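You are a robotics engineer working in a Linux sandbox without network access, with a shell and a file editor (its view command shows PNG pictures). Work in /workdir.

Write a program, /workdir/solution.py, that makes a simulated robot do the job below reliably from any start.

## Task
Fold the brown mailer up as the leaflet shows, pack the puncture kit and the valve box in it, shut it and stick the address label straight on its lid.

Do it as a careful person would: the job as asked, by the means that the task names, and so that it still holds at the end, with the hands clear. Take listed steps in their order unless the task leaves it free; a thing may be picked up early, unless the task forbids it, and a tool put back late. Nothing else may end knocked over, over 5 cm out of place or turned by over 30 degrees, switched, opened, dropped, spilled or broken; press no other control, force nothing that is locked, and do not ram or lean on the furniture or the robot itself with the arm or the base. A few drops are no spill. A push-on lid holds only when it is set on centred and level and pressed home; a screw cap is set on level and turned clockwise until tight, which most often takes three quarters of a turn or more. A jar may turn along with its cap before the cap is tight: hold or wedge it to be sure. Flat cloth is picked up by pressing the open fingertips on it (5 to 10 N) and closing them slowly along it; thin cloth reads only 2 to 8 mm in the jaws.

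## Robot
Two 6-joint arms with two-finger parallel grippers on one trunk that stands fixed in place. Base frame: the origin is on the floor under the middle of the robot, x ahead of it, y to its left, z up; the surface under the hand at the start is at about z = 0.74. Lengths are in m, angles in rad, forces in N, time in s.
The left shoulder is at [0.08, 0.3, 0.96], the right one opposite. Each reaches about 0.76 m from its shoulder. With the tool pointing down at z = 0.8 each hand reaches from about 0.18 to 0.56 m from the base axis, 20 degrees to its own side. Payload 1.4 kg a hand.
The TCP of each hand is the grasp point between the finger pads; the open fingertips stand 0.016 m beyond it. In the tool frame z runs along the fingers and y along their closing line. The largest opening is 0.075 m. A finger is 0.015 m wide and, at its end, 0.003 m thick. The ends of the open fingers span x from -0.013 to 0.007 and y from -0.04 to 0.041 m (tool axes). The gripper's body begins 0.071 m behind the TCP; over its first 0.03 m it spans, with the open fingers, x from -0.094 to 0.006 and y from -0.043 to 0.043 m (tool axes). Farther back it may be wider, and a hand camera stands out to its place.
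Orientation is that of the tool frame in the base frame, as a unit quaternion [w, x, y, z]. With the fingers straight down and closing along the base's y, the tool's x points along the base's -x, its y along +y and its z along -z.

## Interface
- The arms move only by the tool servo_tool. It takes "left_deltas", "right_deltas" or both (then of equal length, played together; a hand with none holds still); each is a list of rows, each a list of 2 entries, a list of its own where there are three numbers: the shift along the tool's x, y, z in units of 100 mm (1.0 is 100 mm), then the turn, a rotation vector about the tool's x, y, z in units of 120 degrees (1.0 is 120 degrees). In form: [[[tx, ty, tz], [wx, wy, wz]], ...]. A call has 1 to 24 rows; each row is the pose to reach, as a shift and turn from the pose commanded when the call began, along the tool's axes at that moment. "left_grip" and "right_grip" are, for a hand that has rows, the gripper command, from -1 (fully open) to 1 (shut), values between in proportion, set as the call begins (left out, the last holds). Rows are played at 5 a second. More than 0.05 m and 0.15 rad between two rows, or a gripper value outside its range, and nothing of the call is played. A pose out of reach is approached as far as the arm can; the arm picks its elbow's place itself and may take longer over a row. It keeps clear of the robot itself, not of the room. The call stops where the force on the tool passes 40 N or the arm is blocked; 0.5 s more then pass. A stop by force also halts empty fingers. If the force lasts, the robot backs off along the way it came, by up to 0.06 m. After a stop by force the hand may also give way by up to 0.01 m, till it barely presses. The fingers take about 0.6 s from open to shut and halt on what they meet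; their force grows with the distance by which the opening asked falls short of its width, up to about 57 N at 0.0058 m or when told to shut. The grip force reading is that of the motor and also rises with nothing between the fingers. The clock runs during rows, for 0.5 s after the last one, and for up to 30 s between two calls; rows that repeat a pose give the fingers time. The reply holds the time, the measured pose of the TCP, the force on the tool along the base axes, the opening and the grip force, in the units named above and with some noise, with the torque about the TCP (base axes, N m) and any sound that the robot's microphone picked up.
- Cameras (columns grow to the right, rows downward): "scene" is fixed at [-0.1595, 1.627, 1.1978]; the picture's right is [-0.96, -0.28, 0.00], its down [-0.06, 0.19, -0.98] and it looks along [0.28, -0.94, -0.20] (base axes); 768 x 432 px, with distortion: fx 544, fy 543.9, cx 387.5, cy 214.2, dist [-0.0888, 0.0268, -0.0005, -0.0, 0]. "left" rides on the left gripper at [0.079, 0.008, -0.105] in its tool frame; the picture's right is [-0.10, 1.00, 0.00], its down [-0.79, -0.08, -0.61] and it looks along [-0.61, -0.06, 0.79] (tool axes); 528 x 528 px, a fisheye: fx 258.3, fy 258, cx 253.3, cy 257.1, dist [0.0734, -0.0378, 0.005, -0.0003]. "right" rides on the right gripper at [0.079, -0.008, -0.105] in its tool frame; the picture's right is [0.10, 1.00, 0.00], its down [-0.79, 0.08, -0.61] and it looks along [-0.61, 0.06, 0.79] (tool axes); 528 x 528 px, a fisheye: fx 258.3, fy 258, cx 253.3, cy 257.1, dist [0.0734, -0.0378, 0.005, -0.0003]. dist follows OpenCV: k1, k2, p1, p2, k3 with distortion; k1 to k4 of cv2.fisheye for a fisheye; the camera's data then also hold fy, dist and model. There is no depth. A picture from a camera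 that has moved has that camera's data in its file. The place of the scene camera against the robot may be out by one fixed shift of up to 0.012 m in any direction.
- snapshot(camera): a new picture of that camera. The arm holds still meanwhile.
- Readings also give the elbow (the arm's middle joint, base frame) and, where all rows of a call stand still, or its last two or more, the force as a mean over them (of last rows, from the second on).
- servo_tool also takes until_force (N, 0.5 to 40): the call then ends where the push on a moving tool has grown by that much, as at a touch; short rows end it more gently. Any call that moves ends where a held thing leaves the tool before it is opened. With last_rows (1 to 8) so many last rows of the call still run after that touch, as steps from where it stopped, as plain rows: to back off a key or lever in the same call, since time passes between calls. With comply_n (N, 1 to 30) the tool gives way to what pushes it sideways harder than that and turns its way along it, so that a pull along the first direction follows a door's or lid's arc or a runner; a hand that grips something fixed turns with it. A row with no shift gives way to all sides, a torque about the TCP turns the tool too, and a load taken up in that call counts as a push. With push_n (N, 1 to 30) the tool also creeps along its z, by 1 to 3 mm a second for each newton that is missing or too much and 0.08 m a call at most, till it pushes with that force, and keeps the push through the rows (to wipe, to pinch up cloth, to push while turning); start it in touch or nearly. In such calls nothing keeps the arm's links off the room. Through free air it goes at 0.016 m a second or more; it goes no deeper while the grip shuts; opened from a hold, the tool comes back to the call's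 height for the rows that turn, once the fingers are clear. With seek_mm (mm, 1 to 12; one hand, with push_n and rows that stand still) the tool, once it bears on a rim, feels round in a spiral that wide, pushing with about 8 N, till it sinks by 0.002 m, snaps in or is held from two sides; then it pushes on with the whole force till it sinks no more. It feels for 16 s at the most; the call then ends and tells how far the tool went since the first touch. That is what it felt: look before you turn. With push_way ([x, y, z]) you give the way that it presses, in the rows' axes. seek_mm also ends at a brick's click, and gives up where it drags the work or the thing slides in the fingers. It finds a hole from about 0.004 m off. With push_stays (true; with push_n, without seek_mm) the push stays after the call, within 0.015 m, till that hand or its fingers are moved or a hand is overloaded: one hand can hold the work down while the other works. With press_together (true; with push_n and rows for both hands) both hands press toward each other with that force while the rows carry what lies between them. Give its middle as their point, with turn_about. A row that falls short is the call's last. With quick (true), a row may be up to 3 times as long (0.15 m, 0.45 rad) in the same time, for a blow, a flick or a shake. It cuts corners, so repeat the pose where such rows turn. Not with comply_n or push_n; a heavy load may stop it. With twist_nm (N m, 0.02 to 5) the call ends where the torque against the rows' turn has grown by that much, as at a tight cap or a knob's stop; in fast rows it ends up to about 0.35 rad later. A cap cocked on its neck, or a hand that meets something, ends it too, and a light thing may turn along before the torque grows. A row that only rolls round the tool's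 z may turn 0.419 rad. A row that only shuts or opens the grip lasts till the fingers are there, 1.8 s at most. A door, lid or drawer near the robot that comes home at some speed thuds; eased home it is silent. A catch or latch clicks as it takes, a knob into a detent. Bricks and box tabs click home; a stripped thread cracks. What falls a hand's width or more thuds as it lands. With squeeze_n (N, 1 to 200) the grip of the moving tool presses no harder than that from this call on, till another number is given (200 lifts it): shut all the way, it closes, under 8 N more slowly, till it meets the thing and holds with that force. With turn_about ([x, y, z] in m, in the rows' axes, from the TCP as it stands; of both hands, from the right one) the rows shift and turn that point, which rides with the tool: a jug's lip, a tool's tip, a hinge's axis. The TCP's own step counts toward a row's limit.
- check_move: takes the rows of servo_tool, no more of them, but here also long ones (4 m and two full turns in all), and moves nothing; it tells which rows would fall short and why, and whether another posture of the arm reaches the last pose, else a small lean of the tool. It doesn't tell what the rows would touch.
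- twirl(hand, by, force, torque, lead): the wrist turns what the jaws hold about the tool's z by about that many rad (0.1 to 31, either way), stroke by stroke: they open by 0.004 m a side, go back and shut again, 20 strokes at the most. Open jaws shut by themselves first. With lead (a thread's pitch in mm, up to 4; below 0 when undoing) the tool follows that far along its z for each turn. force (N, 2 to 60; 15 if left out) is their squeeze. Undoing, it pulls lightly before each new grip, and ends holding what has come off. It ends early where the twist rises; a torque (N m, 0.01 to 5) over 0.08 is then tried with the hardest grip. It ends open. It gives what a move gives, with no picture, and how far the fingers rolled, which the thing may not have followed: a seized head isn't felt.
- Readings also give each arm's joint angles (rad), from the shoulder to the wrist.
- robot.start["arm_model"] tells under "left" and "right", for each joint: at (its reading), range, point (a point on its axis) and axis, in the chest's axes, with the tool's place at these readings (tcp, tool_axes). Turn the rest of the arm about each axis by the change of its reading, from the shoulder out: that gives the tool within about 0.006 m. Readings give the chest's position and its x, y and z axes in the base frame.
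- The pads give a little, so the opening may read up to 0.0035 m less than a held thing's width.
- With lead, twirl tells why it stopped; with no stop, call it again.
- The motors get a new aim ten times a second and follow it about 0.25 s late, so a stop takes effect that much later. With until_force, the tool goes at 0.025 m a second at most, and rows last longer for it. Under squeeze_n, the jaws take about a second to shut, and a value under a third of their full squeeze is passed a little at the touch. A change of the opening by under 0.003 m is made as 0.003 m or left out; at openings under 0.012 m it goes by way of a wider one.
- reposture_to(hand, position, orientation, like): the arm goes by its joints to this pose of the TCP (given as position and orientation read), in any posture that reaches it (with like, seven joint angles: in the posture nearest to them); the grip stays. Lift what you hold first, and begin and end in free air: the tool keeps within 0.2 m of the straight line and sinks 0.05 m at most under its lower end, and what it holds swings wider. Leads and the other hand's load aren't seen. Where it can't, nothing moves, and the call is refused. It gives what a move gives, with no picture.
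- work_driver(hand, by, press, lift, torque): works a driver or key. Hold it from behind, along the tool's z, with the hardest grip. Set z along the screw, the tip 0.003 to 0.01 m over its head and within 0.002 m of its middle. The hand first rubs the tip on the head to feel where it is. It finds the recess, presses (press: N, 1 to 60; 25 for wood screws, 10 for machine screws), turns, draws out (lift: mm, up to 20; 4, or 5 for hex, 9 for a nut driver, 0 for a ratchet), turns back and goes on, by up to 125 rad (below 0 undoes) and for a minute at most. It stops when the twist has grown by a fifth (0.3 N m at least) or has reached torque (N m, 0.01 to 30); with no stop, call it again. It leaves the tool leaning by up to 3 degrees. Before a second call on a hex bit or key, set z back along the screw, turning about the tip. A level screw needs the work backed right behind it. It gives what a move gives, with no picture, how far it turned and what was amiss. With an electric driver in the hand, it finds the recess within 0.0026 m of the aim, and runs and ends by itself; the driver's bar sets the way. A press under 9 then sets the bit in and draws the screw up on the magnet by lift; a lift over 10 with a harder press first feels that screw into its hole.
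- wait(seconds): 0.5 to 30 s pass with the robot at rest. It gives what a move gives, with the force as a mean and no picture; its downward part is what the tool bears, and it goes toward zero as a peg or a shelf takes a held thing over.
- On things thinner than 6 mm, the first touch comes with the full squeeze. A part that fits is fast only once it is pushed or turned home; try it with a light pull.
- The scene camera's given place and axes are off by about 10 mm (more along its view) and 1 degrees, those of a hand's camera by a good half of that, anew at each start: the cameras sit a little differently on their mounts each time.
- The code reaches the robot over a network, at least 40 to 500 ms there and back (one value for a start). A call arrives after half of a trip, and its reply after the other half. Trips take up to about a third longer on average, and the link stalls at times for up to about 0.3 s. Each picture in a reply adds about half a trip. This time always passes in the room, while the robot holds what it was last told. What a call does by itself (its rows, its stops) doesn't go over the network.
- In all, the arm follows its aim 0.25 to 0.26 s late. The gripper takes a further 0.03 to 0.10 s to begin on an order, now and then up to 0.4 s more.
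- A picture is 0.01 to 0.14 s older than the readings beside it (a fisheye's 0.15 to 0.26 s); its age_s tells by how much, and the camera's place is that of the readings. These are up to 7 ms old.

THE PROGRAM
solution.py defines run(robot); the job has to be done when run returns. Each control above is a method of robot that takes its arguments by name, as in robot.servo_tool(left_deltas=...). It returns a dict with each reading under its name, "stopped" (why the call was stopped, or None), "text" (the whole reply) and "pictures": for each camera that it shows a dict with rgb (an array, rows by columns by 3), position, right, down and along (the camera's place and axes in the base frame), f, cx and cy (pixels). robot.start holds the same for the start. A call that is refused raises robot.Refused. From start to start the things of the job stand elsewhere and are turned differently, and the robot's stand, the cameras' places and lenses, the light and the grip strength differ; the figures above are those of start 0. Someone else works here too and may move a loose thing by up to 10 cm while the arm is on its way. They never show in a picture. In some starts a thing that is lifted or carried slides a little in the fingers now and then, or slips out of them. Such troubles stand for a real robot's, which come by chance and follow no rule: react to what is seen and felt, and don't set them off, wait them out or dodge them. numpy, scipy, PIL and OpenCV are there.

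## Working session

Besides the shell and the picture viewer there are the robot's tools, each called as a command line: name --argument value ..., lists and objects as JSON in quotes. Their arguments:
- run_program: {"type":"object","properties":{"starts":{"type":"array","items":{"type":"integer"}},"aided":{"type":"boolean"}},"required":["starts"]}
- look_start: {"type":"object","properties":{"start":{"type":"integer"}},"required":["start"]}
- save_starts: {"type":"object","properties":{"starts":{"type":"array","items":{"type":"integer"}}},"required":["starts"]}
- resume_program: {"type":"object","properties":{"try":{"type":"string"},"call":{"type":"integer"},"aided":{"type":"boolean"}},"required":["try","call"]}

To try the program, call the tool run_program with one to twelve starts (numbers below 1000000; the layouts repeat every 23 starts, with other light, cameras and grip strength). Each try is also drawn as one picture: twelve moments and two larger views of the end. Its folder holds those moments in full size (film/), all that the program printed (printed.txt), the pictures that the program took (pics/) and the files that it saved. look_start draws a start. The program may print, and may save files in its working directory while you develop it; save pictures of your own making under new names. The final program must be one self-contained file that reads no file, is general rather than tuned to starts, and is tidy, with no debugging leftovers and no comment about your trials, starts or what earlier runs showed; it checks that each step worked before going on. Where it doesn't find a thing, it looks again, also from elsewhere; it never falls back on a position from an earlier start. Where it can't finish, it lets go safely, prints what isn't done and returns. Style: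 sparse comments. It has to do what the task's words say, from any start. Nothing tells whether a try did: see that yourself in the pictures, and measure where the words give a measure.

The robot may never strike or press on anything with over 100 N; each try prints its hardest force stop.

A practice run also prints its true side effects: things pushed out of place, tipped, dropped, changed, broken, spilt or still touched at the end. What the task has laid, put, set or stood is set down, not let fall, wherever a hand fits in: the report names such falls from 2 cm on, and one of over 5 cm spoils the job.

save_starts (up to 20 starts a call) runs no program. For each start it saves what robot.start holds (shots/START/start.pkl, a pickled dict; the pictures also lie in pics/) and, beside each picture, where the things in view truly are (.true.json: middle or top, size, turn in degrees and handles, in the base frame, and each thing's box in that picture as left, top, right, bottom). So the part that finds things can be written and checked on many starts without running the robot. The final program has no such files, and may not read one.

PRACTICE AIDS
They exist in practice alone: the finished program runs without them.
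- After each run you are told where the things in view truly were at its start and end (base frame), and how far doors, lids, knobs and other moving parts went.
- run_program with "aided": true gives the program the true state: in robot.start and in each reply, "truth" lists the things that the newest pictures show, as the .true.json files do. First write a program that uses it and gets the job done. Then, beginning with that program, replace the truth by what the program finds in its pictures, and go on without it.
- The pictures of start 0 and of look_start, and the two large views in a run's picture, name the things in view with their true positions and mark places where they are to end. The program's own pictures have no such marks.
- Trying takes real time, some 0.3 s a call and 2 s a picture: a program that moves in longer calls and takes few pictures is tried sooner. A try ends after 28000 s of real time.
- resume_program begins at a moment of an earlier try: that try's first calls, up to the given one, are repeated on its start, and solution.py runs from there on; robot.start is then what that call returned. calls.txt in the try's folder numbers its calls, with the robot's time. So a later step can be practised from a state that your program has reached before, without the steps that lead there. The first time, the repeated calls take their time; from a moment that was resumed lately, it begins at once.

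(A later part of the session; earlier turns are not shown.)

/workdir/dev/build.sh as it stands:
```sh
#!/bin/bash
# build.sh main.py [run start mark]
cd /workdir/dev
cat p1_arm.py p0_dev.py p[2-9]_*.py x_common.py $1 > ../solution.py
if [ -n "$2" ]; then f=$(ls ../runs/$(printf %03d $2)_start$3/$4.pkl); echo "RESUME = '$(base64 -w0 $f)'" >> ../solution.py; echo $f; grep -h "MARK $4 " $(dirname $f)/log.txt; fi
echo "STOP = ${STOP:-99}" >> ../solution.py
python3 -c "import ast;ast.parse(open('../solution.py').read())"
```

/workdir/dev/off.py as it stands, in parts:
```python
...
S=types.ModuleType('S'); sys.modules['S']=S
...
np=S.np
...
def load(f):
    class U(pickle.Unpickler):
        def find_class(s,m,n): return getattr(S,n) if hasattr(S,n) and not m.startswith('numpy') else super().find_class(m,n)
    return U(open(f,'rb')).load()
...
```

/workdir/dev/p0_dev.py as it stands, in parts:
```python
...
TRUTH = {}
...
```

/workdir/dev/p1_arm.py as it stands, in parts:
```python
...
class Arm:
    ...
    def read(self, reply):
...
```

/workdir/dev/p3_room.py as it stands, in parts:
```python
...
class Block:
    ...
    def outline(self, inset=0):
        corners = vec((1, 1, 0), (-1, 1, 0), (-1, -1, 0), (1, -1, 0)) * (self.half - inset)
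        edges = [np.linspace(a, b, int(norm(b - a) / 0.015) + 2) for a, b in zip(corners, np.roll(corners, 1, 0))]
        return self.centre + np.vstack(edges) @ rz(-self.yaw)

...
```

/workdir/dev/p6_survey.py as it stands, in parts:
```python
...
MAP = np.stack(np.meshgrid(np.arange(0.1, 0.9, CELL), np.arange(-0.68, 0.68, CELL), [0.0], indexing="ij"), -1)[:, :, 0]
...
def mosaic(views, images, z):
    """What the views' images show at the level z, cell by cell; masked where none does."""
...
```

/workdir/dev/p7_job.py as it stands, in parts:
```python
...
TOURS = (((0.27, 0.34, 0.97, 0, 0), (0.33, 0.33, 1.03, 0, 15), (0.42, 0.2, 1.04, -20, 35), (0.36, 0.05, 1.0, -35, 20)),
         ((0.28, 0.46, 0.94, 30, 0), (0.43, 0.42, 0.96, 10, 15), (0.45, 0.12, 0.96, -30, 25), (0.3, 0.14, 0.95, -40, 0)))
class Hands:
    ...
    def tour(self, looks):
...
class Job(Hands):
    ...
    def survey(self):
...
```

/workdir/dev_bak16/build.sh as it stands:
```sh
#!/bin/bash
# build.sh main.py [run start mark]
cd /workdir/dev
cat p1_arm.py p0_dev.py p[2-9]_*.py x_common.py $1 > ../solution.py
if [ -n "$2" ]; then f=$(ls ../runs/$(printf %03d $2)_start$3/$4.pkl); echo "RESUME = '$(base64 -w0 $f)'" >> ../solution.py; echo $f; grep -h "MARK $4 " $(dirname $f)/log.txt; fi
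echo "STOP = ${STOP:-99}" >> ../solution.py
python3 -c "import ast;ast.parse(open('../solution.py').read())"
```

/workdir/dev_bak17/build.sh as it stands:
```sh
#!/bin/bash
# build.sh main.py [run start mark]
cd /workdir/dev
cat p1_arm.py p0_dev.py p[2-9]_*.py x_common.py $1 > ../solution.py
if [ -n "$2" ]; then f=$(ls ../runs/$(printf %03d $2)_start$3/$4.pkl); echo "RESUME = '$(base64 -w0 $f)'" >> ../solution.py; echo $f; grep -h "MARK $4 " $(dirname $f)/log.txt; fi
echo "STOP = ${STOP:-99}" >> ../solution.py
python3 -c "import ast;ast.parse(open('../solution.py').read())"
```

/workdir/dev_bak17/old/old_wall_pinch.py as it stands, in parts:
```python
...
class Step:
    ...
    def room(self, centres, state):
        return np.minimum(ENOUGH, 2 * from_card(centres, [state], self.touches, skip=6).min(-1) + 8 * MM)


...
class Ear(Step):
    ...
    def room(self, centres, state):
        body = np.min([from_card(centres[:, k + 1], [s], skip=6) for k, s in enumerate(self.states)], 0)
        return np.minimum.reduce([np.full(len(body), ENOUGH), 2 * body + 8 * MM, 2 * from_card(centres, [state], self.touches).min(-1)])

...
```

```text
truly, parts that move: brown mailer left lid wing turns from 90 (shut) to 0 (open) degrees: 0 at the start, 0 to 162.9 on the way, 97.1 at the end; brown mailer tuck flap turns from 90 (shut) to 0 (open) degrees: -0 at the start, -5.6 to 139.1 on the way, 88.5 at the end; brown mailer lid turns from 90 (shut) to 0 (open) degrees: -0 at the start, -3.7 to 91.5 on the way, 91.1 at the end; brown mailer left back ear turns from 90 (shut) to 0 (open) degrees: 0 at the start, -71.7 to 150.6 on the way, 89.5 at the end; brown mailer left inner wall turns from 90 (shut) to 0 (open) degrees: 0 at the start, 0 to 106.7 on the way, 89 at the end;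 brown mailer back wall turns from 90 (shut) to 0 (open) degrees: -0 at the start, -0 to 160.2 on the way, 91.1 at the end; brown mailer left wall top turns from 90 (shut) to 0 (open) degrees: 0 at the start, 0 to 99.5 on the way, 90.3 at the end; brown mailer right lid wing turns from 90 (shut) to 0 (open) degrees: 0 at the start, 0 to 154.5 on the way, 92 at the end

start 43: the program ran to its end; ended at 2564 s after 987 calls; force stops 3, the hardest at 43 N; side effects: none; picture: runs/090_start43/film.png
truly, at the start (base frame, m): brown mailer middle [0.548, 0.118, 0.741], turned 150.0 degrees; puncture kit middle [0.422, 0.439, 0.748], turned -80.0 degrees; brown mailer inside top [0.546, 0.115, 0.743], turned 150.0 degrees; valve box middle [0.656, 0.286, 0.748], turned 169.0 degrees; address label middle [0.414, -0.233, 0.815], turned -104.0 degrees; brown mailer right lid wing middle [0.379, 0.01, 0.741], turned to 0.0 degrees (shut 90.0, open 0.0); brown mailer right inner wall middle [0.399, 0.204, 0.741], turned to 0.0 degrees (shut 90.0, open 0.0); brown mailer tuck flap middle [0.418, -0.107, 0.741], turned to -0.0 degrees (shut 90.0, open 0.0); brown mailer right wall top middle [0.425, 0.189, 0.741], turned to 0.0 degrees (shut 90.0, open 0.0); brown mailer right back ear middle [0.411, 0.096, 0.741], turned to 0.0 degrees (shut 90.0, open 0.0); brown mailer lid middle [0.46, -0.035, 0.741], turned to -0.0 degrees (shut 90.0, open 0.0); brown mailer right outer wall middle [0.452, 0.174, 0.741], turned to 0.0 degrees (shut 90.0, open 0.0); brown mailer right front ear middle [0.499, 0.248, 0.741], turned to -0.0 degrees (shut 90.0, open 0.0); brown mailer back wall middle [0.503, 0.041, 0.741], turned to -0.0 degrees (shut 90.0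, open 0.0); label feeder middle [0.439, -0.24, 0.777], turned -104.0 degrees; brown mailer left lid wing middle [0.539, -0.082, 0.741], turned to 0.0 degrees (shut 90.0, open 0.0)
truly, at the end (base frame, m): brown mailer middle [0.431, 0.043, 0.741], turned -119.0 degrees; brown mailer inside top [0.435, 0.042, 0.743], turned -119.0 degrees; address label middle [0.402, -0.27, 0.815], turned -98.0 degrees; label feeder middle [0.427, -0.274, 0.777], turned -98.0 degrees; brown mailer left front ear middle [0.44, 0.13, 0.768], turned to 89.5 degrees (shut 90.0, open 0.0); brown mailer left wall top middle [0.47, 0.114, 0.797], turned to 89.6 degrees (shut 90.0, open 0.0); brown mailer front wall middle [0.377, 0.074, 0.769], turned to 89.4 degrees (shut 90.0, open 0.0); brown mailer tuck flap middle [0.38, 0.072, 0.768], turned to 88.0 degrees (shut 90.0, open 0.0); brown mailer left outer wall middle [0.472, 0.116, 0.769], turned to 89.5 degrees (shut 90.0, open 0.0); brown mailer left lid wing middle [0.465, 0.105, 0.774], turned to 96.2 degrees (shut 90.0, open 0.0); brown mailer left inner wall middle [0.468, 0.11, 0.77], turned to 89.6 degrees (shut 90.0, open 0.0); brown mailer right wall top middle [0.392, -0.027, 0.796], turned to 92.6 degrees (shut 90.0, open 0.0); brown mailer lid middle [0.432, 0.043, 0.794], turned to 91.4 degrees (shut 90.0, open 0.0); brown mailer right outer wall middle [0.39, -0.029, 0.769], turned to 89.5 degrees (shut 90.0, open 0.0); brown mailer right inner wall middle [0.394, -0.023, 0.769], turned to 86.7 degrees (shut 90.0, open 0.0); brown mailer right lid wing middle [0.397, -0.018, 0.774], turned to 94.3 degrees (shut 90.0, open 0.0)
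truly, parts that move: brown mailer right lid wing turns from 90 (shut) to 0 (open) degrees: 0 at the start, 0 to 158.7 on the way, 94.3 at the end; brown mailer right inner wall turns from 90 (shut) to 0 (open) degrees: 0 at the start, -0.1 to 110.3 on the way, 86.7 at the end; brown mailer tuck flap turns from 90 (shut) to 0 (open) degrees: -0 at the start, -5 to 132.2 on the way, 88 at the end; brown mailer right wall top turns from 90 (shut) to 0 (open) degrees: 0 at the start, -0.3 to 97.5 on the way, 92.6 at the end; brown mailer right back ear turns from 90 (shut) to 0 (open) degrees: 0 at the start, -64 to 156.9 on the way, 89.5 at the end; brown mailer lid turns from 90 (shut) to 0 (open) degrees: -0 at the start, -2.2 to 91.5 on the way, 91.4 at the end; brown mailer right outer wall turns from 90 (shut) to 0 (open) degrees: 0 at the start, -0.1 to 90.5 on the way, 89.5 at the end; brown mailer right front ear turns from 90 (shut) to 0 (open) degrees: -0 at the start, -4.2 to 151.7 on the way, 89.5 at the end
trying again: snag stopped in row 12 (right hand): the force on the tool passed its limit at 43 N (the readings are from after the stop); the commanded pose is now the measured one
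trying again: snag stopped in row 14 (right hand): the force on the tool passed its limit at 43 N (the readings are from after the stop); the commanded pose is now the measured one
trying again: snag stopped in row 13 (right hand): the force on the tool passed its limit at 40 N (the readings are from after the stop); the commanded pose is now the measured one
trying again: snag no room for the step 'label label'
trying again: snag no room for the step 'label label'
trying again: snag no room for the step 'label label'
trying again: snag no room for the step 'label label'
trying again: snag no room for the step 'label label'
trying again: snag no room for the step 'label label'
giving up: GiveUp("the step 'label label' doesn't come off")
not done: the label isn't stuck on straight
```

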